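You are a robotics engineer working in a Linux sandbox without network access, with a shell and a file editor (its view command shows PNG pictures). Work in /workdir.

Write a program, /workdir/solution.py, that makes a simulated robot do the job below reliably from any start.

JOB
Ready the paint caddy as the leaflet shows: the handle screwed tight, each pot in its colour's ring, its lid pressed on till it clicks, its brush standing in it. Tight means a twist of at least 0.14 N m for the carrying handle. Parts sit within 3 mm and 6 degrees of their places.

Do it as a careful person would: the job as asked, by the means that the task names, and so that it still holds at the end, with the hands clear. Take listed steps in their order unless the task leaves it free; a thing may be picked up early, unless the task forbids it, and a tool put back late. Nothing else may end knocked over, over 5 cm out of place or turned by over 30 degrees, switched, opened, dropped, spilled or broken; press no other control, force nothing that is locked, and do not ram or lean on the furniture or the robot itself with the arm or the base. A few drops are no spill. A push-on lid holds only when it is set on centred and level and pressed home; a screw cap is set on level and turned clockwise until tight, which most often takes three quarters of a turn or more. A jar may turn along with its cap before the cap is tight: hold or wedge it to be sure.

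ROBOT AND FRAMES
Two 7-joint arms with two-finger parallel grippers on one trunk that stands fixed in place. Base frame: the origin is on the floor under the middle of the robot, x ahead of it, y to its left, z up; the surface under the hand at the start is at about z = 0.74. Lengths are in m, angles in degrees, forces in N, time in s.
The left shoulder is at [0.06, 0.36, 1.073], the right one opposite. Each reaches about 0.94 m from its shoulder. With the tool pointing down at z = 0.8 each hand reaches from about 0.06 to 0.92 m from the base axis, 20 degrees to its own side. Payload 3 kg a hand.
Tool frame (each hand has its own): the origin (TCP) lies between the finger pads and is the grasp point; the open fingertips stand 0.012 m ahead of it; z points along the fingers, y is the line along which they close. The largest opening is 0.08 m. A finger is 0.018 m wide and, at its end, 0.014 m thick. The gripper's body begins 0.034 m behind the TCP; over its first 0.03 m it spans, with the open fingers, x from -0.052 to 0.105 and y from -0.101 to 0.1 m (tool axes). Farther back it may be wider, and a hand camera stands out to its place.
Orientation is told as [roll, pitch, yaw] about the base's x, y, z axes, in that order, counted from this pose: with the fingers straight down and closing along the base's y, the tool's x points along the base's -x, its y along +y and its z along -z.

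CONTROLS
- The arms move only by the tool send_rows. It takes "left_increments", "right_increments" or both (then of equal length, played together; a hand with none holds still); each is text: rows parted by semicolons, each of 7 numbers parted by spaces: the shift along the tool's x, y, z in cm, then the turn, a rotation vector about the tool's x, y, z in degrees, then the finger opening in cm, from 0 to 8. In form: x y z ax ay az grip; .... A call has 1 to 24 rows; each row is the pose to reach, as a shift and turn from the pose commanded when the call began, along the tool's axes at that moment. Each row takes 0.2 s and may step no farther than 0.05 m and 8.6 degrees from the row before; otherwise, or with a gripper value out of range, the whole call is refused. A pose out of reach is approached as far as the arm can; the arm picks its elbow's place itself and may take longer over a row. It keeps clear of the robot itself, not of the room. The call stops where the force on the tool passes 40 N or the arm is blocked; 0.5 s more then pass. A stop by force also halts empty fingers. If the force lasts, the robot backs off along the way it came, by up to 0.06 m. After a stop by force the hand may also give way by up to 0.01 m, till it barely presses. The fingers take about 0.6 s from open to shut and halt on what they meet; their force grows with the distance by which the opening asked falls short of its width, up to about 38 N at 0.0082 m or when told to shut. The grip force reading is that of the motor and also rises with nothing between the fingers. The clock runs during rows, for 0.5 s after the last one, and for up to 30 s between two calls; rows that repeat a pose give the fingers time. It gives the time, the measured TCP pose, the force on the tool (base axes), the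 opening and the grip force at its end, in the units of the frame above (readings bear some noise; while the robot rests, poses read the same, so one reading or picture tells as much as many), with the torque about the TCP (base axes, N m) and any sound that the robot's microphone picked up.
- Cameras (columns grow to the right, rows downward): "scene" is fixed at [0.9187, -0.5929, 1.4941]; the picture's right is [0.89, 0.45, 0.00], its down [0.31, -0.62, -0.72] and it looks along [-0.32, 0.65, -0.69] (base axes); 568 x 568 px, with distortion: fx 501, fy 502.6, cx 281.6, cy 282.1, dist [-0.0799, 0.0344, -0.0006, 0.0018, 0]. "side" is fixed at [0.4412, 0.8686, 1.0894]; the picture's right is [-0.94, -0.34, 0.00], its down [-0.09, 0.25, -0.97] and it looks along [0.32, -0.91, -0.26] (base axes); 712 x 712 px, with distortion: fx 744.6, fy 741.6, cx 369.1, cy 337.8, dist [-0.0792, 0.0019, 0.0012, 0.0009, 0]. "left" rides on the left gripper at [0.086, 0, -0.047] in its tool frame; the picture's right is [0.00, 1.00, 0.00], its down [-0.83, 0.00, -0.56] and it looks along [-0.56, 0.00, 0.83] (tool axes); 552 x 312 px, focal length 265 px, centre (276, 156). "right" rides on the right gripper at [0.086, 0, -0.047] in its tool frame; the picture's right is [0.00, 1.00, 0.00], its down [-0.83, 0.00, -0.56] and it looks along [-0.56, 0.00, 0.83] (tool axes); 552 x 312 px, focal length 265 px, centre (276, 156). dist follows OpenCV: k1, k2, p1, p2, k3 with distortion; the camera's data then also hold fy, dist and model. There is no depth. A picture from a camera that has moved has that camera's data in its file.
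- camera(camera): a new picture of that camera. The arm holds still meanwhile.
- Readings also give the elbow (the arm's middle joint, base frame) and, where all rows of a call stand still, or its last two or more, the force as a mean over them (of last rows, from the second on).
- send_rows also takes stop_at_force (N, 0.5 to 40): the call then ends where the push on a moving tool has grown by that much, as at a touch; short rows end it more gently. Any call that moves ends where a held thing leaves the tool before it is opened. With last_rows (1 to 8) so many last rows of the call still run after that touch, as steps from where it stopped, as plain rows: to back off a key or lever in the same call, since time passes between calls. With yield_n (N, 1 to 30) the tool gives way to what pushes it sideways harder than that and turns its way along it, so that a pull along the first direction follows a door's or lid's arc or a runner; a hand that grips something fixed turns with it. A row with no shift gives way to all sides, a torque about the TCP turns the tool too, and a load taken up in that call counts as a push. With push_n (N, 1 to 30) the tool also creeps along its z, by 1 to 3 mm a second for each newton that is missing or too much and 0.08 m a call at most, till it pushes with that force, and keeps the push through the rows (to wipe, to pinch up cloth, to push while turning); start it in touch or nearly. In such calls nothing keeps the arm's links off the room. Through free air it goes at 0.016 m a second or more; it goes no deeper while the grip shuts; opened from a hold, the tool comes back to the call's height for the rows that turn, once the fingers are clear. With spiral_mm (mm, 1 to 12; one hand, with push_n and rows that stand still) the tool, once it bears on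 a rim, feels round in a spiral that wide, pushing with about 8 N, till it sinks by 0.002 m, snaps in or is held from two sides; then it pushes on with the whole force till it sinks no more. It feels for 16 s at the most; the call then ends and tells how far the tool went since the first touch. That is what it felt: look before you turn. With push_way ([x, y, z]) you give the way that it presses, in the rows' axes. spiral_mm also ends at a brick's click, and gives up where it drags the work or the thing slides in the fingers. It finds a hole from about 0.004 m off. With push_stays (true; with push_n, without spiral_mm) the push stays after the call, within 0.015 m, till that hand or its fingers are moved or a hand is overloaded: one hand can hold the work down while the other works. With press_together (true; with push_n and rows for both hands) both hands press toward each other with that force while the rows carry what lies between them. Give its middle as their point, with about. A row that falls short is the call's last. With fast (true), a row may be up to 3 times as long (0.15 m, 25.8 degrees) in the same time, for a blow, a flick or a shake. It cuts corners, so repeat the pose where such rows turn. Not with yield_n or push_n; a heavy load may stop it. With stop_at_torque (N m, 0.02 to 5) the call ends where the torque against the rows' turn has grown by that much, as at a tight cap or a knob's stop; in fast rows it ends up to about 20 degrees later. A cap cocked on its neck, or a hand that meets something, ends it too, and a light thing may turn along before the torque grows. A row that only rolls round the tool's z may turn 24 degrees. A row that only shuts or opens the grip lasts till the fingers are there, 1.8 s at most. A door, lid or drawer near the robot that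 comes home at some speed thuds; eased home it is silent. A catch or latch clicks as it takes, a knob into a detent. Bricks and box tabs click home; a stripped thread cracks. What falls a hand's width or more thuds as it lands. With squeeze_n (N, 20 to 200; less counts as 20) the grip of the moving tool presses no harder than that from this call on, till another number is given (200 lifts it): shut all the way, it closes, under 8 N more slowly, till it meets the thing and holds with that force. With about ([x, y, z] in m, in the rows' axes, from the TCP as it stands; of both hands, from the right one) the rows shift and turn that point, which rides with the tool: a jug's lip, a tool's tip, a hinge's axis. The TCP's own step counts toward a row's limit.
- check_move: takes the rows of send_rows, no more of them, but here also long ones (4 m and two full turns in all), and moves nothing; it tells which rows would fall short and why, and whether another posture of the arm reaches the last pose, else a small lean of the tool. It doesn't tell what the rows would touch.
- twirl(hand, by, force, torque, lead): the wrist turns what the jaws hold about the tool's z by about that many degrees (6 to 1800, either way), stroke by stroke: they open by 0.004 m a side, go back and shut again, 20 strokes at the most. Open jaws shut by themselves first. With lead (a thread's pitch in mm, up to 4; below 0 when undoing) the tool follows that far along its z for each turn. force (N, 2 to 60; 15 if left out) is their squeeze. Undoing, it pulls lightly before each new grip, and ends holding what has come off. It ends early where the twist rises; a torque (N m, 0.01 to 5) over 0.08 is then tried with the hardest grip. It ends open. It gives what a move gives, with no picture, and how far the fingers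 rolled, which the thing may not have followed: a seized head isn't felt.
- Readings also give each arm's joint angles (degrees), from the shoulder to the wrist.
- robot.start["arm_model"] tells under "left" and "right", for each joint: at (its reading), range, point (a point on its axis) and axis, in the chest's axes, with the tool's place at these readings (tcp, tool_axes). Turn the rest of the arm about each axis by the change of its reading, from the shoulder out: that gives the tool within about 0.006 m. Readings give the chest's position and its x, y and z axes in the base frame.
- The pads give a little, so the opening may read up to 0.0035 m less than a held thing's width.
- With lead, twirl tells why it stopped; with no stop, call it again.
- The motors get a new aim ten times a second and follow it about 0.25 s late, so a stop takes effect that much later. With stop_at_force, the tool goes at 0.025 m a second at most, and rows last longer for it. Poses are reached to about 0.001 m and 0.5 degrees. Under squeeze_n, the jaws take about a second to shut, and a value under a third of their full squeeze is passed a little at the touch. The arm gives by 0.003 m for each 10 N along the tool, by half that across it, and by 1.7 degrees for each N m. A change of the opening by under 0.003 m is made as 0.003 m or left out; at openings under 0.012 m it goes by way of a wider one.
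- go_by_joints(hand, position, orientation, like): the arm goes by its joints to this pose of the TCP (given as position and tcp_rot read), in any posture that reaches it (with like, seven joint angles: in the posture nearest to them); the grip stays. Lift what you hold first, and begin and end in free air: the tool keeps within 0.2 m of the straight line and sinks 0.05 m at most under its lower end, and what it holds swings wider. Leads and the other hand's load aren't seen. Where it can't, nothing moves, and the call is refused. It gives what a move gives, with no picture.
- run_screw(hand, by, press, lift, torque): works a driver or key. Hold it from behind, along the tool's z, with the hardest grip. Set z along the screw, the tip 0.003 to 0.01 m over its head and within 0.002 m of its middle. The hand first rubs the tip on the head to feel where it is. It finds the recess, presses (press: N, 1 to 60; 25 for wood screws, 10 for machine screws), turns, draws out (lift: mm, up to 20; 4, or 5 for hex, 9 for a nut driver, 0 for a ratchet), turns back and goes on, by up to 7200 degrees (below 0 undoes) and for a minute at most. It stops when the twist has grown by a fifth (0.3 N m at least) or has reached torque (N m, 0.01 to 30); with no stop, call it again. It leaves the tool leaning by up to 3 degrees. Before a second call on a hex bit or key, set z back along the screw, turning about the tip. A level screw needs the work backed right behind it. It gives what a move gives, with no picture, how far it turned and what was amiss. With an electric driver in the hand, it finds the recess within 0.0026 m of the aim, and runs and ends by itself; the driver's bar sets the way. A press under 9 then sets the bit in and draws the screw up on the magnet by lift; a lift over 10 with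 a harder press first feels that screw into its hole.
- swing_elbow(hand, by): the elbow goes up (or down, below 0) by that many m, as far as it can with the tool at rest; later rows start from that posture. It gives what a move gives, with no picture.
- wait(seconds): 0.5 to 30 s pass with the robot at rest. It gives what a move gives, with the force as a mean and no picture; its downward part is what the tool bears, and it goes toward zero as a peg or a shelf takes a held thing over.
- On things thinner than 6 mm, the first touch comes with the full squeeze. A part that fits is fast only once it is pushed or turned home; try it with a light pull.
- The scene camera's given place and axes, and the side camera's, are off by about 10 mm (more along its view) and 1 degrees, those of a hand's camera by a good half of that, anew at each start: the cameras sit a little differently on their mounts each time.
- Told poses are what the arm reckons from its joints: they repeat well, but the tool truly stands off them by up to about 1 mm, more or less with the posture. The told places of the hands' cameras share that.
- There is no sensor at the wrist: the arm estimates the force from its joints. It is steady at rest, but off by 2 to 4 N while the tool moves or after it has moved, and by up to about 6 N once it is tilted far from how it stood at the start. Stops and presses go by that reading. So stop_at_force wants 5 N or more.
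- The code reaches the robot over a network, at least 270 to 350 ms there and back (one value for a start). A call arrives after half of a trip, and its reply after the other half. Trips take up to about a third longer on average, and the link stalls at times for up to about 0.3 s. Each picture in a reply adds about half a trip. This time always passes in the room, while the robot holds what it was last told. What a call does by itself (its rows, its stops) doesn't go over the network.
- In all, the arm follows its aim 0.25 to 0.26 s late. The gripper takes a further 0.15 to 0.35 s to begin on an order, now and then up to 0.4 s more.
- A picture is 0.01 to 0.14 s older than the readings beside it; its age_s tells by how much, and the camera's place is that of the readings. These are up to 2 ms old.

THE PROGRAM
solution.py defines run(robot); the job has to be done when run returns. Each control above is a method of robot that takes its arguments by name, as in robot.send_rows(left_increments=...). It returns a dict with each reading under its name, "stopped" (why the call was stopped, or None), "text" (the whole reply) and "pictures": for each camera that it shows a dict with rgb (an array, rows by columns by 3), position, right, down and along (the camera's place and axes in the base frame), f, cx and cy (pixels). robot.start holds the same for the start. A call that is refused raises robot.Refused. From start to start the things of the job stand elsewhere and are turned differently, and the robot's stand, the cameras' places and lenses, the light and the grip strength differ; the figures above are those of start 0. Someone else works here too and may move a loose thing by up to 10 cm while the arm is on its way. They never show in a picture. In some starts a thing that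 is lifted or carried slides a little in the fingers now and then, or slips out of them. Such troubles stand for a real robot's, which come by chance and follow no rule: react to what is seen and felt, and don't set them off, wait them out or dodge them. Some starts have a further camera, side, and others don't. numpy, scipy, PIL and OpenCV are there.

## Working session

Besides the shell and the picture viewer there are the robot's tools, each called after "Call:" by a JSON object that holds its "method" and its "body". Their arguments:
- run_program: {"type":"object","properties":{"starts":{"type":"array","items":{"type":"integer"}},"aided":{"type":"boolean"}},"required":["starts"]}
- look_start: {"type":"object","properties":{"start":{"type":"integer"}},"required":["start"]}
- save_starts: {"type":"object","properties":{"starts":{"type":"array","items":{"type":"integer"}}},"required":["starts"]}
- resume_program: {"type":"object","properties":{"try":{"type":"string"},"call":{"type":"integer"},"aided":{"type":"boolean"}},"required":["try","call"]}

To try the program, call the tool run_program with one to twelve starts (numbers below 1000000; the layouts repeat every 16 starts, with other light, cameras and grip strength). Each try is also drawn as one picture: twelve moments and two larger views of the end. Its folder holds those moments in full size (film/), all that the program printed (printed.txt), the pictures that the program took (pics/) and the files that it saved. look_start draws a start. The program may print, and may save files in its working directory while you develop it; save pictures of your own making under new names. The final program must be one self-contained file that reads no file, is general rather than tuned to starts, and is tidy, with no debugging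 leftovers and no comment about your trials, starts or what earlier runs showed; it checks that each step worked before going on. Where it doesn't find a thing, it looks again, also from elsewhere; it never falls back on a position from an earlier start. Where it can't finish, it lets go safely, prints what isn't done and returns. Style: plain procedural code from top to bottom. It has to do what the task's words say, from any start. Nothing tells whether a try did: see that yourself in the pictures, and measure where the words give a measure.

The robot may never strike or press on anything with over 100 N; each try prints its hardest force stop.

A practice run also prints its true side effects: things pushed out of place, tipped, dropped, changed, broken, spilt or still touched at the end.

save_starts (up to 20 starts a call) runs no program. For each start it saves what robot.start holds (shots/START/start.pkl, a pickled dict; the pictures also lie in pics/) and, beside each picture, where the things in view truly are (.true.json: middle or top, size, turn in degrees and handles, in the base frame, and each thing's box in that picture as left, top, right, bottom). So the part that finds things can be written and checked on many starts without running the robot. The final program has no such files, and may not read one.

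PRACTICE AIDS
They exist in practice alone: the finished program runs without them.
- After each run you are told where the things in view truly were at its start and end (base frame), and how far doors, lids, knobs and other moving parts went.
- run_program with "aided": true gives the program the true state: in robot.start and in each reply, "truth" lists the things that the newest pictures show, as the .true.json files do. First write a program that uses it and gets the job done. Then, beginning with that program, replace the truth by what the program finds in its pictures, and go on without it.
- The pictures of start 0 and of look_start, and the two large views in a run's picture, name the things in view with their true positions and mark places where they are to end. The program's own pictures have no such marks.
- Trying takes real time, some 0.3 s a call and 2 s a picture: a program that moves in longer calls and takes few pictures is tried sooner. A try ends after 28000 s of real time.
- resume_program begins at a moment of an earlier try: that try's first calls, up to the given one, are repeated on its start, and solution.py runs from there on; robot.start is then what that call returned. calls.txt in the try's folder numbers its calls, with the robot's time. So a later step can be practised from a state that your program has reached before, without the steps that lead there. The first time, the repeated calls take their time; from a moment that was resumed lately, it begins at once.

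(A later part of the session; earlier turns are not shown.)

```bash
cd /workdir && cat src/30_arm.py src/40_look.py
```

```text
# ---------------------------------------------------------------- reach and clearance

def attitude(poses):
    return Rotation.from_euler("xyz", poses[..., 3:], degrees=True).as_matrix() @ DOWN


def bearing(world, hand, positions):
    """The direction from the shoulder to a place, in degrees."""
    way = positions[..., :2] - world["arms"][hand]["point"][0][:2]
    return np.degrees(np.arctan2(way[..., 1], way[..., 0]))


def forward(arm, angles):
    """The tool's place and axes, and each joint's axis and place, for rows of joint angles."""
    turn, shift, axes, points = np.tile(np.eye(3), (len(angles), 1, 1)), np.zeros((len(angles), 3)), [], []
    for axis, point, change in zip(np.array(arm["axis"]), np.array(arm["point"]), np.radians(angles - arm["at"]).T):
        axes.append(turn @ axis)
        points.append(turn @ point + shift)
        turn = turn @ Rotation.from_rotvec(change[:, None] * axis).as_matrix()
        shift = points[-1] - turn @ point
    return turn @ arm["tcp"] + shift, turn @ np.transpose(arm["tool_axes"]), np.stack(axes, 1), np.stack(points, 1)


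def reach(world, hand, poses):
    """For each pose: how many degrees the joints stay from their limits (below 0 if it is out of reach),
    and two points on the forearm."""
    arm, turn, wanted = world["arms"][hand], bearing(world, hand, poses), attitude(poses)
    angles = np.tile([0, 30.0, 0, 95, 0, 55, 0], (len(poses), 1))
    angles[:, 0], angles[:, 6] = -SIDE[hand] * turn, SIDE[hand] * (poses[:, 5] - turn)
    low, high = np.array(arm["range"]).T + [[8, 8, 8, 30, 8, 8, 8], [-8] * 7]
    for _ in range(20):
        angles = np.clip(angles, low, high)
        place, axes, joint_axes, joints = forward(arm, angles)
        error = np.c_[poses[:, :3] - world["chest"] - place,
                      0.3 * Rotation.from_matrix(wanted @ axes.transpose(0, 2, 1)).as_rotvec()]
        slopes = np.concatenate([np.cross(joint_axes, place[:, None] - joints), 0.3 * joint_axes], 2)
        step = np.linalg.solve(slopes.transpose(0, 2, 1) @ slopes + 1e-3 * np.eye(6), error[..., None])
        step = np.degrees(slopes @ step)[..., 0]
        angles = angles + step / np.maximum(1, abs(step).max(1, keepdims=True) / 20)
    slack = np.where(np.linalg.norm(error, axis=1) < 0.003, np.minimum(angles - low, high - angles).min(1), -1)
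    return slack, world["chest"] + np.stack([joints[:, 5], 0.7 * joints[:, 5] + 0.3 * joints[:, 3]], 1)


def slab(middle, turn, length, width):
    """Points on a level rectangle."""
    steps = [np.linspace(-size / 2, size / 2, int(size / 0.013) + 2) for size in (length, width)]
    return middle + turn.apply(list(product(*steps, [0])))


def points_on(thing):
    kind = thing["kind"]
    heights = np.linspace(0, HEIGHT[kind], int(HEIGHT[kind] / 0.014) + 2)
    radii = np.where((kind == "handle") & (heights > 0.03) & (heights < 0.12), 0.009, RADIUS[kind])
    return circles(thing, zip(heights, radii), 6 if kind == "brush" else 12)


def obstacles(world, without=None):
    """Points on everything that stands on the table."""
    clouds = [np.zeros((0, 3)), *world["fixtures"].values()]
    clouds += [points_on(thing) for thing in world["things"].values() if thing["kind"] != "ring" and thing is not without]
    if rings_of(world):
        stud, turn = block_frame(rings_of(world))
        clouds += [slab(stud + turn.apply([0, 0.0155, 0]), turn, 0.19, 0.175), [stud + 0.014 * UP]]
    return np.vstack(clouds)


def fingers(opening):
    return [(-half, half, *sorted([side * opening / 2, side * (opening / 2 + thick)]), back, front)
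            for side in (1, -1) for half, thick, back, front in ((0.009, 0.014, -0.012, 0.012), (0.011, 0.027, -0.034, -0.012))]


def clearance(world, poses, opening, cloud, load=None):
    """For each pose, how far the hand and what it holds stay from the table and the obstacles, up to 0.03 m."""
    boxes = np.float32(fingers(opening) + BODY)
    middles, halves = (boxes[:, ::2] + boxes[:, 1::2]) / 2, (boxes[:, 1::2] - boxes[:, ::2]) / 2
    turns = attitude(poses)
    gaps = np.minimum(0.03, (poses[:, 2:3] + turns[:, 2] @ middles.T - abs(turns[:, 2]) @ halves.T).min(1) - world["table"])
    for index, (pose, turn) in enumerate(zip(poses, turns)):
        local = np.float32((cloud - pose[:3]) @ turn)
        near = local[(abs(local - [0.03, 0, -0.13]) < [0.11, 0.135, 0.17]).all(1)]
        outside = abs(near[:, None] - middles) - halves
        gap = np.sqrt((np.maximum(outside, 0) ** 2).sum(2)) + np.minimum(outside.max(2), 0)
        gaps[index] = gap.min(initial=gaps[index])
        if load is not None:
            foot, axis = load["in_hand"]
            height = (local - foot) @ axis
            radial = np.linalg.norm(local - foot - height[:, None] * axis, axis=1) - RADIUS[load["kind"]]
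            gap = np.maximum(radial, np.maximum(-height, height - HEIGHT[load["kind"]]))
            gaps[index] = gap.min(initial=gaps[index])
    return gaps


def merit(world, hand, poses, opening, cloud, rise):
    """How good each pose is for coming straight down from rise above it; below 0 where it won't do."""
    (slack, forearm), (high_slack, _) = reach(world, hand, poses), reach(world, hand, poses + rise * RISE)
    slack, gaps = np.minimum(slack, high_slack), np.full(len(poses), 0.015)
    gaps[slack < 0] = -1
    for height in np.linspace(0, rise, int(rise / 0.03) + 2):
        good = gaps > 0
        if good.any():
            gaps[good] = np.minimum(gaps[good], clearance(world, poses[good] + height * RISE, opening, cloud))
    for index in np.flatnonzero(gaps > 0):
        gaps[index] = np.linalg.norm(cloud[:, None] - forearm[index], axis=2).min(initial=gaps[index] + 0.075) - 0.075
    return np.where(gaps > 0.002, np.sqrt(abs(gaps) / 0.015) + 0.3 * np.minimum(slack, 25) / 25, -1)


def yaws(hand):
    return SIDE[hand] * np.arange(-280, 141, 10.0)


# ---------------------------------------------------------------- moving

def pose_of(world, hand):
    reading = world["reading"]
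    pose = np.array([*reading[hand + "_position"], *reading[hand + "_tcp_rot"]], float)
    wound = bearing(world, hand, pose) + SIDE[hand] * reading[hand + "_joint angles"][6]
    pose[5] += 360 * round((wound - pose[5]) / 360)
    return pose


def through(corners, step, turn):
    """Poses along straight lines through the corners, at most step (m) and turn (degrees) apart."""
    poses = []
    for start, end in zip(corners, corners[1:]):
        change = end - start
        count = max(np.linalg.norm(change[:3]) / step, (np.linalg.norm(change[4:]) + abs(change[3])) / turn, 1)
        poses.extend(np.linspace(start, end, int(np.ceil(count)) + 1)[1:])
    return np.array(poses)


def rows(start, poses, opening, unwound=False):
    """Poses as the text of rows. Unwound, the rotation vectors count on past a half turn."""
    turn = attitude(start)
    shifts = (poses[:, :3] - start[:3]) @ turn
    turns = Rotation.from_matrix(turn.T @ attitude(poses)).as_rotvec(degrees=True)
    for index in range(1, len(turns) * unwound):
        if np.linalg.norm(turns[index] - turns[index - 1]) > 200:
            turns[index] *= 1 - 360 / max(np.linalg.norm(turns[index]), 1e-6)
    table = np.c_[100 * shifts, turns, np.full(len(poses), min(100 * opening, 8))]
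    return "; ".join(" ".join(f"{value:.3f}" for value in row) for row in table)


def send(world, hand, poses, **options):
    """Runs the hand through the poses. Tells whether a stop that was asked for ended the move."""
    start = pose_of(world, hand)
    for first in range(0, len(poses), 24):
        part = poses[first:first + 24]
        reply = world["robot"].send_rows(**{hand + "_increments": rows(start, part, world["opening"][hand])}, **options)
        world["reading"], start, load, stop = reply, part[-1], world["load"], reply["stopped"] or ""
        world["clicks"] += "snap" in reply["text"] or "click" in reply["text"]
        if load is not None:
            carry_along(load, pose_of(world, hand)[:3], attitude(pose_of(world, hand)))
            if "left the tool" in stop or reply[hand + "_opening"] < width_of(load) / 2:
                world["load"] = None
                raise RuntimeError("it slipped out of the fingers")
        if "asked" in stop:
            return True
        if stop:
            raise RuntimeError(stop)
    return False


def carry_along(load, position, turn):
    load["foot"], load["axis"] = position + turn @ load["in_hand"][0], turn @ load["in_hand"][1]


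def move(world, hand, goal, step=0.02, **options):
    return send(world, hand, through([pose_of(world, hand), goal], step, 6), **options)


def lift(world, hand, height, step=0.02, **options):
    return move(world, hand, pose_of(world, hand) + height * RISE, step, **options)


def set_fingers(world, hand, opening, **options):
    world["opening"][hand] = opening
    lift(world, hand, 0, **options)


def ways_out(world, hand, end, level):
    """Ways from a pose into the open, straight up and then on at a slant, and their costs. Ending under level costs more."""
    angles = np.radians(bearing(world, hand, end) + np.array([180, 120, -120, 60, -60]))
    shifts = [(0, 0)] + [(size * np.cos(angle), size * np.sin(angle)) for size in (0.07, 0.15) for angle in angles]
    ways = np.array([[end, end + first * RISE, end + [*shift, first + second, 0, 0, 0]]
                     for first, second, shift in product((0, 0.02, 0.05, 0.09, 0.14), (0, 0.05, 0.12), shifts)])
    lengths = np.linalg.norm(np.diff(ways[..., :3], axis=1), axis=2) @ [1, 1.3]
    beyond = (reach(world, hand, ways[:, 1:].reshape(-1, 6))[0] < 0).reshape(-1, 2).sum(1)
    return ways, lengths + 5 * np.maximum(level - ways[:, 2, 2], 0) + 0.3 * beyond


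def find_route(world, hand, start, goal, room):
    """The corners of a short route that keeps that much room, or None. An empty hand goes high, a loaded one low."""
    load, ends = world["load"], np.array([start, goal])
    cloud, opening = obstacles(world, load), max(world["reading"][hand + "_opening"], world["opening"][hand])
    end_gaps, level = clearance(world, ends, opening, cloud, load), 0 if load else world["table"] + 0.22
    (outs, out_costs), (ins, in_costs) = ways_out(world, hand, start, level), ways_out(world, hand, goal, level)
    costs = out_costs[:, None] + in_costs + 0.5 * np.linalg.norm(outs[:, None, 2, :3] - ins[:, 2, :3], axis=2)
    refusals = 0
    for _ in range(300):
        first, last = np.unravel_index(np.argmin(costs), costs.shape)
        if costs[first, last] == np.inf or refusals == 5:
            break
        corners = np.vstack([outs[first], ins[last][::-1]])
        for leg, ruled_out in ((corners[:3], np.s_[first]), (corners[3:], np.s_[:, last]), (corners[2:4], np.s_[first, last])):
            poses = through(leg, 0.012, 5)
            away = np.linalg.norm((poses[:, None] - ends)[..., [0, 1, 5]] * [1, 1, 0.002], axis=2)
            needed = np.minimum(room, (end_gaps + 0.15 * away).min(1)) - 0.002
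            if (clearance(world, poses, opening, cloud, load) < needed).any():
                costs[ruled_out] = np.inf
                break
        else:
            trial = {hand + "_increments": rows(start, through(corners, 0.25, 40), opening, unwound=True)}
            if "would fall short" not in world["robot"].check_move(**trial)["text"]:
                return corners
            costs[first, last] = np.inf
            costs += 0.1 * (np.linalg.norm(outs[:, None, 2] - corners[2], axis=2) < 0.06)
            costs += 0.1 * (np.linalg.norm(ins[:, 2] - corners[3], axis=1) < 0.06)
            refusals += 1
        costs[first] += 0.015
        costs[:, last] += 0.015
    return None


def travel(world, hand, goal):
    """Takes the hand to a pose on a free route."""
    for room in (0.018, 0.01, 0.005):
        corners = find_route(world, hand, pose_of(world, hand), goal, room)
        if corners is not None:
            send(world, hand, through(corners, 0.03 if world["load"] else 0.045, 8))
            if np.linalg.norm(pose_of(world, hand)[:3] - goal[:3]) > 0.015:
                raise RuntimeError("the arm fell short of its aim")
            return
    raise RuntimeError("there is no free route for the hand")


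def park(world, hand):
    travel(world, hand, np.array([0.42, SIDE[hand] * 0.68, world["table"] + 0.3, 0, 0, SIDE[hand] * 20]))


def straighten(world, hand, most):
    """Brings the elbow back on top, high over the table, if the upper arm has rolled aside by more than most."""
    if abs(world["reading"][hand + "_joint angles"][2]) > most:
        place = [0.55, SIDE[hand] * 0.4, world["table"] + 0.34]
        travel(world, hand, np.array([*place, 0, 0, 0]))
        world["reading"] = world["robot"].go_by_joints(hand=hand, position=place, orientation=[0, 0, 0],
                                                       like=[0, -5, 0, 125, 0, 60, 0])


def take_turn(world, hand):
    """Makes room for this hand: the other one steps aside."""
    if world["holder"] != hand:
        park(world, world["holder"])
        world["holder"] = hand
    straighten(world, hand, 65)


# ---------------------------------------------------------------- looking about

def rings_of(world):
    return [thing for thing in world["things"].values() if thing["kind"] == "ring"]


def riders_of(world):
    """The rings, and the parts that are in their places on the block."""
    return rings_of(world) + [thing for thing in world["things"].values() if thing.get("placed")]


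def is_placed(world, name):
    return world["things"].get(name, {}).get("placed", False)


def is_due(world, name):
    """Whether what a part goes on is there."""
    kind, colour = name
    return is_placed(world, (STANDS_ON[kind], colour)) if kind in STANDS_ON else bool(rings_of(world))


def is_doubtful(world, name):
    return name in world["missing"] or world["things"][name]["score"] < SURE


def look(world, hand):
    """A view from a hand's camera, with the tool's pose as that camera has it and the fingers masked."""
    picture = world["robot"].camera(camera=hand)["pictures"][hand]
    view = make_view(picture, world["mount"][hand])
    told = Rotation.from_matrix(np.array([picture["right"], picture["down"], picture["along"]]).T).as_matrix()
    view["tool_axes"] = told @ CAMERA_AXES.T
    view["tool"] = picture["position"] - view["tool_axes"] @ CAMERA
    margin = 0.0005 if hand in world["calibrated"] else 0.007
    for box in fingers(world["reading"][hand + "_opening"]):
        corners = np.array(list(product(*(np.reshape(box, (3, 2)) + [-margin, margin]))))
        paint(view, view["free"], view["tool"] + corners @ view["tool_axes"].T, 0)
    return view


def look_at(world, hand, point, distance, yaw, lean=0.0):
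    """Takes a view of a point from that distance, as nearly as can be from that yaw and lean."""
    options = np.array(list(product(yaws(hand), (-20, -10, 0, 15, 30), distance + np.array([0, 0.04, 0.09, 0.15, 0.24]))))
    poses = np.c_[np.zeros((len(options), 4)), options[:, 1], options[:, 0]]
    poses[:, :3] = point - np.einsum("nij,nj->ni", attitude(poses), CAMERA + options[:, 2:] * [-0.45, 0, 0.89])
    slack, cloud = reach(world, hand, poses)[0], obstacles(world, world["load"])
    for index in np.argsort(abs(options - [yaw, lean, distance]) @ [1, 1.5, 600]):
        if slack[index] > 8 and clearance(world, poses[index:index + 1], 0.08, cloud)[0] > 0.029:
            travel(world, hand, poses[index])
            return look(world, hand)
    raise RuntimeError("there is no place to look from")


def look_round(world, point):
    """Two slanting views of a point, from either side."""
    facing = bearing(world, "left", point)
    return [look_at(world, "left", point, 0.22, facing + yaw, -10) for yaw in (55, -55)]


def calibrate(world, hand):
    """Finds how a hand's camera sits on its mount, from views of the rings from several sides."""
    take_turn(world, hand)
    riders, views = riders_of(world), []
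    stud = block_frame(riders[:3])[0]
    facing = bearing(world, hand, stud)
    for distance, yaw, lean in ((0.27, 0, -10), (0.17, 70, 0), (0.2, 0, 25), (0.17, -70, -10)):
        views.append(look_at(world, hand, stud, distance, facing + SIDE[hand] * yaw, lean))
    mount, group = world["mount"][hand].copy(), [dict(rider) for rider in riders]
    fit(views, group, group, STANDING * [0.5, 0.5, 1, 0.1, 0.1, 0.25], (24, 16, 10, 6, 3, 2), mount=mount)
    off = TABLE + BLOCK_TOP - block_frame(group[:3])[0][2]
    if abs(off) < 0.005:    # the table's told height is surer than what the views give
        group = [dict(rider, foot=rider["foot"] + off * UP) for rider in group]
        fit(views, group, group, STANDING * [0.5, 0.5, 0.002, 0.1, 0.1, 0.25], (10, 6, 3, 2), mount=mount)
    if min(fit([view], group, group, STANDING * 1e-4, (2,))[0] for view in views) < 0.6:
        raise RuntimeError("the views of the rings don't agree")
    for rider, moved in zip(riders, group):
        rider.update(moved)
    world["mount"][hand], world["table"] = mount, block_frame(riders[:3])[0][2] - BLOCK_TOP
    world["calibrated"].add(hand)


def note_rack(world):
    """The brushes' rack and the rim of its tray, from the row of brushes that stand in it."""
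    things = world["things"]
    brushes = [things.get(("brush", colour)) for colour in COLOURS]
    lids = [thing["foot"] for thing in things.values() if thing["kind"] == "lid" and not thing.get("placed")]
    if all(brush and brush["axis"][2] > 0.99 and not brush.get("placed") for brush in brushes):
        feet = np.array([along(brush, 0.05) for brush in brushes])
        middle = np.append(feet.mean(0)[:2], world["table"])
        row = np.linalg.svd(feet[:, :2] - middle[:2])[2][0]
        turn = Rotation.from_euler("z", np.arctan2(row[1], row[0]))
        world["fixtures"]["rack"] = slab(middle + 0.049 * UP, turn, 0.2, 0.036)
        if lids:
            side = np.sign(turn.inv().apply(np.mean(lids, axis=0) - middle)[1])
            tray = slab(np.zeros(3), Rotation.identity(), 0.265, 0.205)
            rim = tray[(abs(tray[:, :2]) > [0.132, 0.102]).any(1)]
            world["fixtures"]["rim"] = middle + turn.apply(rim + [0, side * 0.058, 0.013])


def take_stock(world, views):
    """Finds the leaflet, the block and the loose parts in the views, and notes the names of those that aren't found."""
    things, leaflet = world["things"], find_leaflet(views, world["table"])
    if leaflet is not None:
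        world["leaflet"] = leaflet
        world["fixtures"]["leaflet"] = leaflet_points(*leaflet, np.arange(0, 0.27, 0.015), world["table"])
    riders = find_block(world, views, riders_of(world))
    for rider in riders or []:
        things.setdefault(name_of(rider), rider).update(rider)
    missing, known = [name for name in PARTS if not is_placed(world, name)], riders_of(world)
    for fallen, least in ((False, SURE), (True, 0.2)):
        for name in list(missing):
            expected = [things[name]] if name in things else []
            if is_due(world, name):
                expected.append(place_for(world, *name))
            thing = find_part(world, views, *name, known, expected, fallen)
            if thing["score"] > least:
                things[name] = thing
                known.append(thing)
                missing.remove(name)
    world["missing"] = missing + ([] if riders else ["block"])
    for thing in known[len(riders_of(world)):]:
        fit(views, [thing], known, STANDING if tilt_of(thing) < 4 else LOOSE, (6, 4, 3, 2, 2))
        if doubt_of_way(views, thing) > 0:
            thing.update(turned_over(thing))
    note_rack(world)


def survey(world, name=None):
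    """Looks over the table from above, and from further places while something is missing.
    The part of that name is also looked at closely if it doesn't plainly stand on the table or a tray."""
    take_turn(world, "left")
    straighten(world, "left", 35)
    views = []
    for stations in STATIONS:
        for x, y, yaw in stations:
            travel(world, "left", np.array([x, y, world["table"] + 0.31, 0, 0, yaw]))
            views.append(look(world, "left"))
        take_stock(world, views)
        thing = world["things"].get(name)
        if thing and (is_doubtful(world, name) or tilt_of(thing) > 4 or thing["foot"][2] > world["table"] + 0.008):
            views += look_round(world, along(thing, HEIGHT[thing["kind"]] / 2))
            take_stock(world, views)
        if not world["missing"] and not (name and is_doubtful(world, name)):
            break
    if "block" in world["missing"]:
        raise RuntimeError("the block can't be found")
    if name in world["missing"]:
        raise RuntimeError("it can't be found")
    world["stale"] = False


def set_up(world):
    """Finds the block and calibrates the hand cameras on it."""
    for hand in ("right", "left", "left", "left"):
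        if hand not in world["calibrated"]:
            try:
                if world["stale"]:
                    survey(world)
                calibrate(world, hand)
            except Exception as trouble:
                set_back(world, f"{hand} camera", trouble)
    world["stale"] = True
```

```bash
cd /workdir && cat src/50_steps.py
```

```text
# ---------------------------------------------------------------- choosing how to hold things

def place_for(world, kind, colour, driven=False):
    """A part as it stands when it first touches down in its place on the block, or once it is driven home."""
    base = block_frame(rings_of(world))[0] if kind == "handle" else world["things"]["ring", colour]["foot"]
    foot = base + (SEAT[kind] + (0 if driven else DRIVE.get(kind, 0))) * UP
    return dict(new_thing(kind, colour, foot), sunk=base[2] + {"pot": 0.002, "brush": 0.056}.get(kind, -1))


def is_home(world, thing):
    """Whether a part sits on its place, pressed or screwed down or not."""
    off = thing["foot"] - place_for(world, thing["kind"], thing["colour"])["foot"]
    return np.linalg.norm(off[:2]) < 0.005 and -0.009 < off[2] < 0.005 and tilt_of(thing) < 6


def over_floor(pose, floor):
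    """The pose, raised if need be so that the fingertips stay clear of a floor at that height."""
    lean = np.radians(pose[4])
    tip = pose[2] - 0.012 * np.cos(lean) - 0.009 * abs(np.sin(lean))
    return pose + max(floor + 0.003 - tip, 0) * RISE


def ways_to_hold(thing):
    """Copies of a part, each with a place to hold it by, the best first."""
    kind = thing["kind"]
    if is_lying(thing):
        return [dict(thing, grip=grip) for grip in GRIPS_LYING[kind]]
    return [dict(thing, grip=GRIP[kind] if tilt_of(thing) < 90 else HEIGHT[kind] - GRIP[kind])]


def grip_pose(world, thing, lean, yaw):
    """The pose with that lean and about that yaw in which the fingers close across a thing's axis."""
    if 10 < tilt_of(thing) < 170:
        heading = np.degrees(np.arctan2(thing["axis"][1], thing["axis"][0]))
        yaw = heading + 180 * round((yaw - heading) / 180)
    point = along(thing, thing["grip"])
    floor = max(world["table"], (point[2] - width_of(thing) / 2) * is_lying(thing))
    return over_floor(np.array([*point, 0, lean, yaw]), floor)


def holds(world, hand, thing, cloud, opening, rise):
    """The hand's good poses on a thing, their merits, and the slants of the fingers against the thing's axis."""
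    leans = np.arange(-60, 66, 10 if tilt_of(thing) < 10 else 5)
    poses = np.unique([grip_pose(world, thing, *way) for way in product(leans, yaws(hand))], axis=0)
    merits = merit(world, hand, poses, opening, cloud, rise)
    axes = thing["axis"] @ attitude(poses)
    return poses[merits > 0], merits[merits > 0], np.degrees(np.arctan2(axes[:, 0], -axes[:, 2]))[merits > 0]


def ways_to_take(world, thing, cloud):
    """Each hand's good poses for taking a thing, with their merits and slants; hands without any are left out."""
    takes = {hand: holds(world, hand, thing, cloud, width_of(thing) + 0.018, 0.06) for hand in SIDE}
    return {hand: take for hand, take in takes.items() if len(take[0])}


def choose_grip(world, takes, goal, cloud, steepest=180):
    """The best hand and pose among those for taking a thing so that it can be put down as goal, or None."""
    kind, best, choice = goal["kind"], -np.inf, None
    liked = 0 if kind == "handle" else -20
    for hand, (picks, pick_merits, pick_slants) in takes.items():
        puts, put_merits, put_slants = holds(world, hand, goal, cloud, width_of(goal) + 0.012, HOVER[kind] + 0.01)
        mismatch = abs((pick_slants[:, None] - put_slants + 180) % 360 - 180)
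        scores = (np.minimum(pick_merits[:, None], put_merits) + 0.3 * (pick_merits[:, None] + put_merits)
                  - 0.006 * abs(put_slants - liked) - 0.0005 * abs(picks[:, 5:] - puts[:, 5]) - 0.02 * mismatch
                  - 0.15 * (hand != world["holder"]))
        scores[(mismatch > 5.1) | (abs(put_slants) > steepest)] = -np.inf
        if scores.max(initial=-np.inf) > best:
            best, choice = scores.max(), (hand, picks[np.argmax(scores.max(1))])
        if best > 1.8:
            break
    return choice


def spare_places(world, kind, colour, cloud):
    """Ways to put a part down on the bare table near the block: standing first, then lying."""
    stud = block_frame(rings_of(world))[0]
    spots = [np.array([stud[0] - radius * np.cos(angle), stud[1] - radius * np.sin(angle), world["table"]])
             for radius in (0.21, 0.26) for angle in np.radians([15, -5, 30, -25])]
    spots = [spot for spot in spots if np.linalg.norm(cloud[:, :2] - spot[:2], axis=1).min() > 0.075][:3]
    standing = [new_thing(kind, colour, spot) for spot in spots if kind != "brush"]
    axes = [np.array([np.cos(angle), np.sin(angle), 0]) for angle in np.radians([90, -90, 0, 180])]
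    return standing + [new_thing(kind, colour, spot + RADIUS[kind] * UP - HEIGHT[kind] / 2 * axis, axis)
                       for spot in spots[:2] for axis in axes]


def plan(world, thing):
    """The hand and pose to take a part with, and where to put it down between if one grip won't get it home.
    The place to hold it by is noted on the part. None if no hand can take it where it is."""
    (kind, colour), cloud = name_of(thing), np.vstack([obstacles(world, thing), *world["bumps"]])
    home, steepest = place_for(world, kind, colour), 5 if kind == "handle" else 180
    for way in ways_to_hold(thing):
        takes, fallback = ways_to_take(world, way, cloud), None
        thing.update(way)
        choice = choose_grip(world, takes, dict(home, grip=way["grip"]), cloud, steepest)
        if choice:
            return *choice, None
        for stop in spare_places(world, kind, colour, cloud):
            choice = choose_grip(world, takes, dict(stop, grip=way["grip"]), cloud)
            again = ways_to_hold(stop)[0]
            if choice and choose_grip(world, ways_to_take(world, again, cloud), dict(home, grip=again["grip"]), cloud, steepest):
                return *choice, stop
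            if choice and fallback is None:
                fallback = *choice, stop
        if fallback:
            return fallback
    return None


def plan_push(world, thing):
    """For a part that lies hemmed in: a hand, and the poses from and to which its shut fingertips push the part
    lengthwise to where it can be taken."""
    kind, cloud = thing["kind"], np.vstack([obstacles(world, thing), *world["bumps"]])
    line = along(thing, np.linspace(0, HEIGHT[kind], 12)[:, None])
    for distance, sign in product((0.05, 0.1, 0.15, 0.2) if is_lying(thing) else (), (1, -1)):
        way, end = sign * thing["axis"] * [1, 1, 0] / np.hypot(*thing["axis"][:2]), line[::sign][0]
        offsets = cloud[:, None] - np.vstack([line + share * distance * way for share in (0.5, 1)])
        if ((np.linalg.norm(offsets[..., :2], axis=2) < 0.008) & (offsets[..., 2] > 0)).any():
            continue
        moved = dict(thing, foot=thing["foot"] + distance * way)
        for hand in SIDE if any(ways_to_take(world, held, cloud) for held in ways_to_hold(moved)) else ():
            poses = np.array([over_floor(np.array([*end, 0, lean, yaw]), max(end[2] - RADIUS[kind], world["table"]))
                              for lean, yaw in product((0, -15, 15), yaws(hand))])
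            shifts = np.linspace(-0.016 - RADIUS[kind], distance, 7)[:, None] * np.append(way, np.zeros(3))
            merits = np.min([merit(world, hand, poses + shift, 0, cloud, 0.06) for shift in shifts], axis=0)
            if merits.max() > 0:
                return hand, *(poses[np.argmax(merits)] + shifts[[0, -1]])
    world["bumps"] = []
    raise RuntimeError("no hand can take it where it is")


def put_pose(world, thing, goal, yaw):
    """The pose at about that yaw in which a held thing comes to be as goal."""
    foot, axis = thing["in_hand"]
    lean, roll = np.degrees(np.arctan2(axis[0], np.hypot(*axis[1:]) * np.sign(-axis[2]))), 0
    if tilt_of(goal) < 10:
        roll = np.degrees(np.arctan(axis[1] / -axis[2]))
    else:
        heading = np.degrees(np.arctan2(goal["axis"][1], goal["axis"][0]))
        half_turns = round((yaw - heading) / 180)
        yaw, lean = heading + 180 * half_turns, (lean + 90 * (-1) ** half_turns + 180) % 360 - 180
    pose = np.array([0, 0, 0, roll, lean, yaw])
    pose[:3] = goal["foot"] - attitude(pose) @ foot
    return over_floor(pose, world["table"])


# ---------------------------------------------------------------- taking and putting

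def aim(world, hand, view, pose):
    """A pose found in a view, in the arm's own reckoning."""
    return pose + np.append(pose_of(world, hand)[:3] - view["tool"], np.zeros(3))


def see_again(world, view, group, spread, reaches=(12, 6, 3, 2)):
    """Fits a group of things anew. Gives them as they are now seen (as they were, if too little of them shows),
    or None if they aren't there."""
    moved = [dict(thing) for thing in group]
    share, count = fit([view], moved, list(world["things"].values()), spread, reaches)
    return group if count < 20 else moved if share > 0.4 else None


def follow_block(world, view):
    """Keeps track of the block, which slides easily."""
    riders = riders_of(world)
    seen = see_again(world, view, riders, NUDGED)
    if seen is None:
        raise RuntimeError("the block is no longer where it was")
    for rider, moved in zip(riders, seen):
        rider.update(moved)


def note_hold(view, load):
    load["in_hand"] = (load["foot"] - view["tool"]) @ view["tool_axes"], load["axis"] @ view["tool_axes"]


def fit_load(world, view, load, spread, frame):
    """Fits the thing between the fingers, and tells how well that went."""
    alike = [rider for rider in riders_of(world) if rider["colour"] == load["colour"] and load["kind"] != "brush"]
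    view = dict(view, free=np.ones_like(view["free"]))
    share, count = fit([view], [load], alike, spread, (20, 10, 5, 3, 2), view["tool"], frame)
    note_hold(view, load)
    return share * min(1, count / 40)


def see_load(world, view):
    """Looks whether the held thing has slid or swung between the fingers. Tells whether it can be made out."""
    load, tool, between = world["load"], view["tool"], view["tool_axes"][:, 1]
    carry_along(load, tool, view["tool_axes"])
    best, found = 0.4, None
    for swing in (0, 12, -12, 25, -25, 45, -45):
        turn = Rotation.from_rotvec(np.radians(swing) * between)
        guess = dict(load, foot=tool + turn.apply(load["foot"] - tool), axis=turn.apply(load["axis"]))
        share = fit_load(world, view, guess, SLID, np.c_[np.cross(between, guess["axis"]), between, guess["axis"]])
        if share > best + 0.05 * bool(found):
            best, found = share, guess
        if best > 0.6:
            break
    end = SHAPES[load["kind"]][0][0][0]
    if found and np.linalg.norm(project(view, along(found, end)) - project(view, along(load, end))) > 3:
        load.update(found)
    return found is not None


def look_closely(world, hand, thing, pose):
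    """Brings the open hand close over its pose on a thing, and sees exactly where the thing is."""
    take_turn(world, hand)
    if hand not in world["calibrated"]:
        calibrate(world, hand)
    world["opening"][hand] = width_of(thing) + 0.018
    travel(world, hand, pose + 0.055 * RISE)
    view, spread = look(world, hand), SHOVED
    if tilt_of(thing) < 4 and abs(thing["foot"][2] - world["table"] - TRAY_FLOOR) < 0.006:
        spread = STANDING * [1, 1, 0.3, 1, 1, 1]
        if thing["kind"] == "brush":
            thing["foot"][2], thing["axis"], spread[2] = world["table"] + TRAY_FLOOR, UP, 0.0002
    seen = see_again(world, view, [thing], spread, (20, 10, 5, 3, 2))
    if seen is None or np.linalg.norm(along(seen[0], thing["grip"]) - along(thing, thing["grip"])) > 0.012:
        raise RuntimeError("it is no longer where it was")
    thing.update(seen[0], sunk=0)
    return view


def take_hold(world, hand, thing, pose, view):
    """Comes down on a thing as that view shows it, and grips it."""
    width = width_of(thing)
    wanted = aim(world, hand, view, grip_pose(world, thing, pose[4], pose[5]))
    move(world, hand, wanted + 0.04 * RISE)
    if move(world, hand, wanted - 0.003 * is_lying(thing) * RISE, stop_at_force=8):
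        lift(world, hand, 0.002)
        here = pose_of(world, hand)
        if here[2] > wanted[2] + 0.007:
            world["bumps"] += [here[:3] + attitude(here) @ [0, side * (width / 2 + 0.016), 0.012] for side in (1, -1)]
            raise RuntimeError("the fingers met something on the way down")
    set_fingers(world, hand, 0, squeeze_n=200)
    if abs(world["reading"][hand + "_opening"] - width + 0.001) > 0.004:
        raise RuntimeError("the fingers missed it")
    view = look(world, hand)
    between = view["tool_axes"][:, 1]
    thing["foot"] = thing["foot"] - between * ((along(thing, thing["grip"]) - view["tool"]) @ between)
    note_hold(view, thing)
    held = dict(thing)
    if fit_load(world, view, held, GRIPPED if tilt_of(thing) < 4 else IN_PLACE, np.eye(3)) > 0.6:
        thing.update(held)
    world["load"], world["bumps"] = thing, []


def push(world, hand, start, end):
    """Pushes a lying part along with the shut fingertips."""
    take_turn(world, hand)
    world["opening"][hand], world["stale"] = 0, True
    travel(world, hand, start + 0.055 * RISE)
    if move(world, hand, start, stop_at_force=8):
        lift(world, hand, 0.002)
    move(world, hand, end + max(pose_of(world, hand)[2] - end[2], 0) * RISE, stop_at_force=10)
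    lift(world, hand, 0.055)


def bring_over(world, hand, goal, hover):
    """Carries the held thing to hang over goal."""
    load, here = world["load"], pose_of(world, hand)
    poses = np.unique([put_pose(world, load, goal, yaw) for yaw in yaws(hand)], axis=0)
    merits = merit(world, hand, poses, width_of(load) + 0.012, obstacles(world, load), hover + 0.01)
    scores = merits - 0.0005 * abs(poses[:, 5] - here[5])
    if load["kind"] == "handle":
        scores += 0.002 * poses[:, 5]
    if merits.max() < 0:
        raise RuntimeError("it can't be put there as it is held")
    travel(world, hand, poses[np.argmax(np.where(merits > 0, scores, -9))] + hover * RISE)


def line_up(world, hand):
    """Brings the held part exactly over its place, by sight. Gives the pose in which it will touch down."""
    load = world["load"]
    kind, colour = load["kind"], load["colour"]
    for _ in range(4):
        view = look(world, hand)
        if not see_load(world, view):
            raise RuntimeError("it can't be made out between the fingers")
        follow_block(world, view)
        goal = place_for(world, kind, colour)
        if kind in STANDS_ON:
            seen = see_again(world, view, [world["things"][STANDS_ON[kind], colour]], NUDGED / 2, (6, 3, 2))
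            goal["foot"][:2] = (seen or [goal])[0]["foot"][:2]
        here = pose_of(world, hand)
        pose = aim(world, hand, view, put_pose(world, load, goal, here[5]))
        move(world, hand, pose + HOVER[kind] * RISE, 0.01)
        if np.linalg.norm((pose - here)[:2]) < 0.003 and np.linalg.norm((pose - here)[3:]) < 1.5:
            return pose
    raise RuntimeError("it doesn't come to rest over its place")


def lower(world, hand, pose):
    """Goes down to a little under the pose, till the held thing touches. Gives how far above the pose that was."""
    lift(world, hand, pose[2] - 0.006 - pose_of(world, hand)[2], 0.003, stop_at_force=6)
    return pose_of(world, hand)[2] - pose[2]


def let_go(world, hand):
    load, world["load"] = world["load"], None
    set_fingers(world, hand, width_of(load) + 0.012)
    lift(world, hand, 0.055)


def put_aside(world, hand, stop):
    bring_over(world, hand, stop, 0.045)
    view = look(world, hand)
    see_load(world, view)
    pose = aim(world, hand, view, put_pose(world, world["load"], stop, pose_of(world, hand)[5]))
    move(world, hand, pose + 0.02 * RISE)
    lower(world, hand, pose)
    let_go(world, hand)


def seat(world, hand):
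    """Lowers the held part into its place, feeling a little to each side if it catches on an edge."""
    kind = world["load"]["kind"]
    for _ in range(2):
        pose = line_up(world, hand)
        for shift in (0, -1, 1, 1j, -1j, -2, 2, -3, 3):
            if shift:
                aside = 0.0014 * shift * np.exp(1j * np.radians(pose[5]))
                lift(world, hand, 0.004)
                move(world, hand, np.r_[pose[:2] + [aside.real, aside.imag], pose_of(world, hand)[2:]])
            if lower(world, hand, pose) < (0.012 if kind == "brush" else 0.004):
                return
        move(world, hand, pose + HOVER[kind] * RISE)
    raise RuntimeError("it doesn't go in")


def press_home(world, hand):
    """Presses the held lid down till it clicks. Tells whether it did."""
    pressed = 0
    while not world["clicks"] and pressed < 0.02 and world["reading"][hand + "_force"][2] < 30:
        depth = 0.002 if pressed else 0.006
        lift(world, hand, -depth, 0.001)
        pressed += depth
    lift(world, hand, max(pressed - 0.002, 0), 0.003)
    return world["clicks"] > 0


def screw_tight(world, hand):
    """Turns the seated handle clockwise, stroke by stroke, bearing down so that the block stays put."""
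    handle, stud = world["load"], place_for(world, "handle", "brown")
    grips = np.array([grip_pose(world, stud, 0, yaw) for yaw in np.sort(yaws(hand))])
    good = (reach(world, hand, grips)[0] > 15) & (clearance(world, grips, 0.05, obstacles(world, handle)) > 0.01)
    first = last = np.argmin(abs(grips[:, 5] - pose_of(world, hand)[5]))
    while last > 0 and good[last - 1]:
        last -= 1
    while first < len(good) - 1 and good[first + 1]:
        first += 1
    start, end = grips[first, 5], max(grips[last, 5], grips[first, 5] - 260)
    turned, stops = 0, 0
    while stops < 2 and turned < 2300:
        here = pose_of(world, hand)
        angles = np.arange(0, min(here[5] - end, 22 * (12 if turned else 8)) + 1, 12 if turned else 8)
        poses = np.tile(here, (len(angles), 1))
        poses[:, 5] -= angles
        if not turned:
            poses[:, :3] = handle["foot"] + Rotation.from_euler("z", -angles[:, None], degrees=True).apply(here[:3] - handle["foot"])
        lift(world, hand, -0.0035)
        stopped = send(world, hand, poses - here + pose_of(world, hand), stop_at_torque=0.25)
        swept = here[5] - pose_of(world, hand)[5]
        turned, stops = turned + max(swept, 1), (stops + 1 if swept < 45 else 1) if stopped else 0
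        lift(world, hand, 0.003)
        world["load"] = None
        set_fingers(world, hand, 0.05)
        if stops < 2:
            view = look(world, hand)
            follow_block(world, view)
            stud = place_for(world, "handle", "brown")
            stud["foot"][2] -= min(turned / 360 * 0.00125, 0.005)
            handle.update(stud)
            pose = aim(world, hand, view, grip_pose(world, stud, 0, pose_of(world, hand)[5]))
            move(world, hand, pose)
            spin = np.tile(pose_of(world, hand), (14, 1))
            spin[:, 5] = np.linspace(spin[0, 5], start, 15)[1:]
            send(world, hand, spin)
            set_fingers(world, hand, 0, squeeze_n=25)
    if stops == 2:
        world["fast"].add(("handle", "brown"))
    lift(world, hand, 0.055)


def make_fast(world, hand, thing):
    """Screws or presses the seated part home, lets go of it, and looks whether it sits as it should."""
    kind, colour = thing["kind"], thing["colour"]
    if kind == "handle":
        screw_tight(world, hand)
    else:
        if kind != "lid" or press_home(world, hand):
            world["fast"].add((kind, colour))
        let_go(world, hand)
    thing.update(place_for(world, kind, colour, driven=True))
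    if (kind, colour) not in world["fast"]:
        raise RuntimeError("it isn't fast")
    view = look(world, hand)
    follow_block(world, view)
    thing.update(place_for(world, kind, colour, driven=True))
    seen = see_again(world, view, [thing], IN_PLACE, (8, 4, 2))
    if seen is None or seen[0] is thing or not is_home(world, seen[0]) or doubt_of_way([view], seen[0]) > 0.25:
        raise RuntimeError("it doesn't sit as it should")


def work_on(world, name):
    """Takes a part a step further from wherever it is: into its place, or to where it can be taken better."""
    kind, thing = name[0], world["things"][name]
    home = is_home(world, thing)
    if not home:
        world["fast"].discard(name)
    if not home or kind in DRIVE and name not in world["fast"]:
        choice = plan(world, thing)
        if choice is None:
            push(world, *plan_push(world, thing))
            return
        hand, pose, stop = choice
        view = look_closely(world, hand, thing, pose)
        if tilt_of(thing) > 10 and doubt_of_way([view], thing) > 0.15:
            thing.update(turned_over(thing))
            return
        take_hold(world, hand, thing, pose, view)
        if not home or kind != "handle":
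            lift(world, hand, 0.08 if kind == "brush" and tilt_of(thing) < 30 else 0.045)
            if stop is not None:
                put_aside(world, hand, stop)
                return
            bring_over(world, hand, place_for(world, *name), HOVER[kind])
            world["clicks"] = 0
            seat(world, hand)
        make_fast(world, hand, thing)
    thing.update(place_for(world, *name, driven=True), placed=True)


def clear_hand(world):
    """Puts down what the hand holds and takes the hand up."""
    hand, load = world["holder"], world["load"]
    if load is None:
        if world["opening"][hand] == 0:
            set_fingers(world, hand, world["reading"][hand + "_opening"] + 0.012)
        lift(world, hand, 0.05 if pose_of(world, hand)[2] < world["table"] + 0.22 else 0)
        return
    for stop in spare_places(world, load["kind"], load["colour"], obstacles(world, load)):
        try:
            return put_aside(world, hand, stop)
        except RuntimeError:
            if world["load"] is None:
                return
    lift(world, hand, -0.3, stop_at_force=6)
    let_go(world, hand)


def set_back(world, subject, trouble):
    """After a trouble: frees the hand, and trusts no place till the table has been looked over again."""
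    print(f"{subject}: {trouble}")
    world["stale"] = True
    try:
        clear_hand(world)
    except Exception as further:
        print(f"freeing the hand: {further}")


def fit_part(world, name):
    """Gets one part into its place, looking over the table anew after each setback."""
    for _ in range(5):
        if is_placed(world, name) or not is_due(world, name):
            return
        try:
            if world["stale"] or name in world["missing"]:
                survey(world, name)
            work_on(world, name)
        except Exception as trouble:
            set_back(world, f"{name[1]} {name[0]}", trouble)


def check_caddy(world):
    """Looks at the caddy from two sides, and takes back the parts that are no longer seen in their places."""
    take_turn(world, "left")
    views = look_round(world, block_frame(rings_of(world))[0] + 0.05 * UP)
    riders = find_block(world, views, riders_of(world))
    if riders is None:
        raise RuntimeError("the block can't be found")
    for rider in riders:
        world["things"][name_of(rider)].update(rider)
    for rider in map(dict, riders[3:]):
        share, count = fit(views, [rider], riders, IN_PLACE, (6, 3, 2))
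        if count >= 20 and (share < 0.4 or not is_home(world, rider)):
            world["things"][name_of(rider)]["placed"] = False
            world["stale"] = True


def run(robot):
    start = robot.start
    world = {"robot": robot, "reading": start, "arms": start["arm_model"], "chest": np.array(start["chest position"]),
             "opening": {hand: start[hand + "_opening"] for hand in SIDE}, "holder": "right", "load": None,
             "mount": {hand: np.zeros(6) for hand in SIDE}, "calibrated": set(), "clicks": 0, "fast": set(),
             "table": TABLE, "leaflet": (np.inf, 0), "things": {}, "fixtures": {}, "bumps": [], "missing": [],
             "stale": True}
    set_up(world)
    farthest_first = [ring["colour"] for ring in sorted(rings_of(world), key=lambda ring: -ring["foot"][0])]
    order = [*PARTS[:1] * 2, *product(("pot", "lid", "brush"), farthest_first * 2)]
    for name in order:
        fit_part(world, name)
    try:
        check_caddy(world)
    except Exception as trouble:
        set_back(world, "last look", trouble)
    for name in order:
        fit_part(world, name)
    try:
        park(world, world["holder"])
    except Exception as trouble:
        set_back(world, "parking", trouble)
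    undone = [f"the {colour} {kind}" for kind, colour in PARTS if not is_placed(world, (kind, colour))]
    print("Not done: " + ", ".join(undone) if undone else "The paint caddy is ready.")
```

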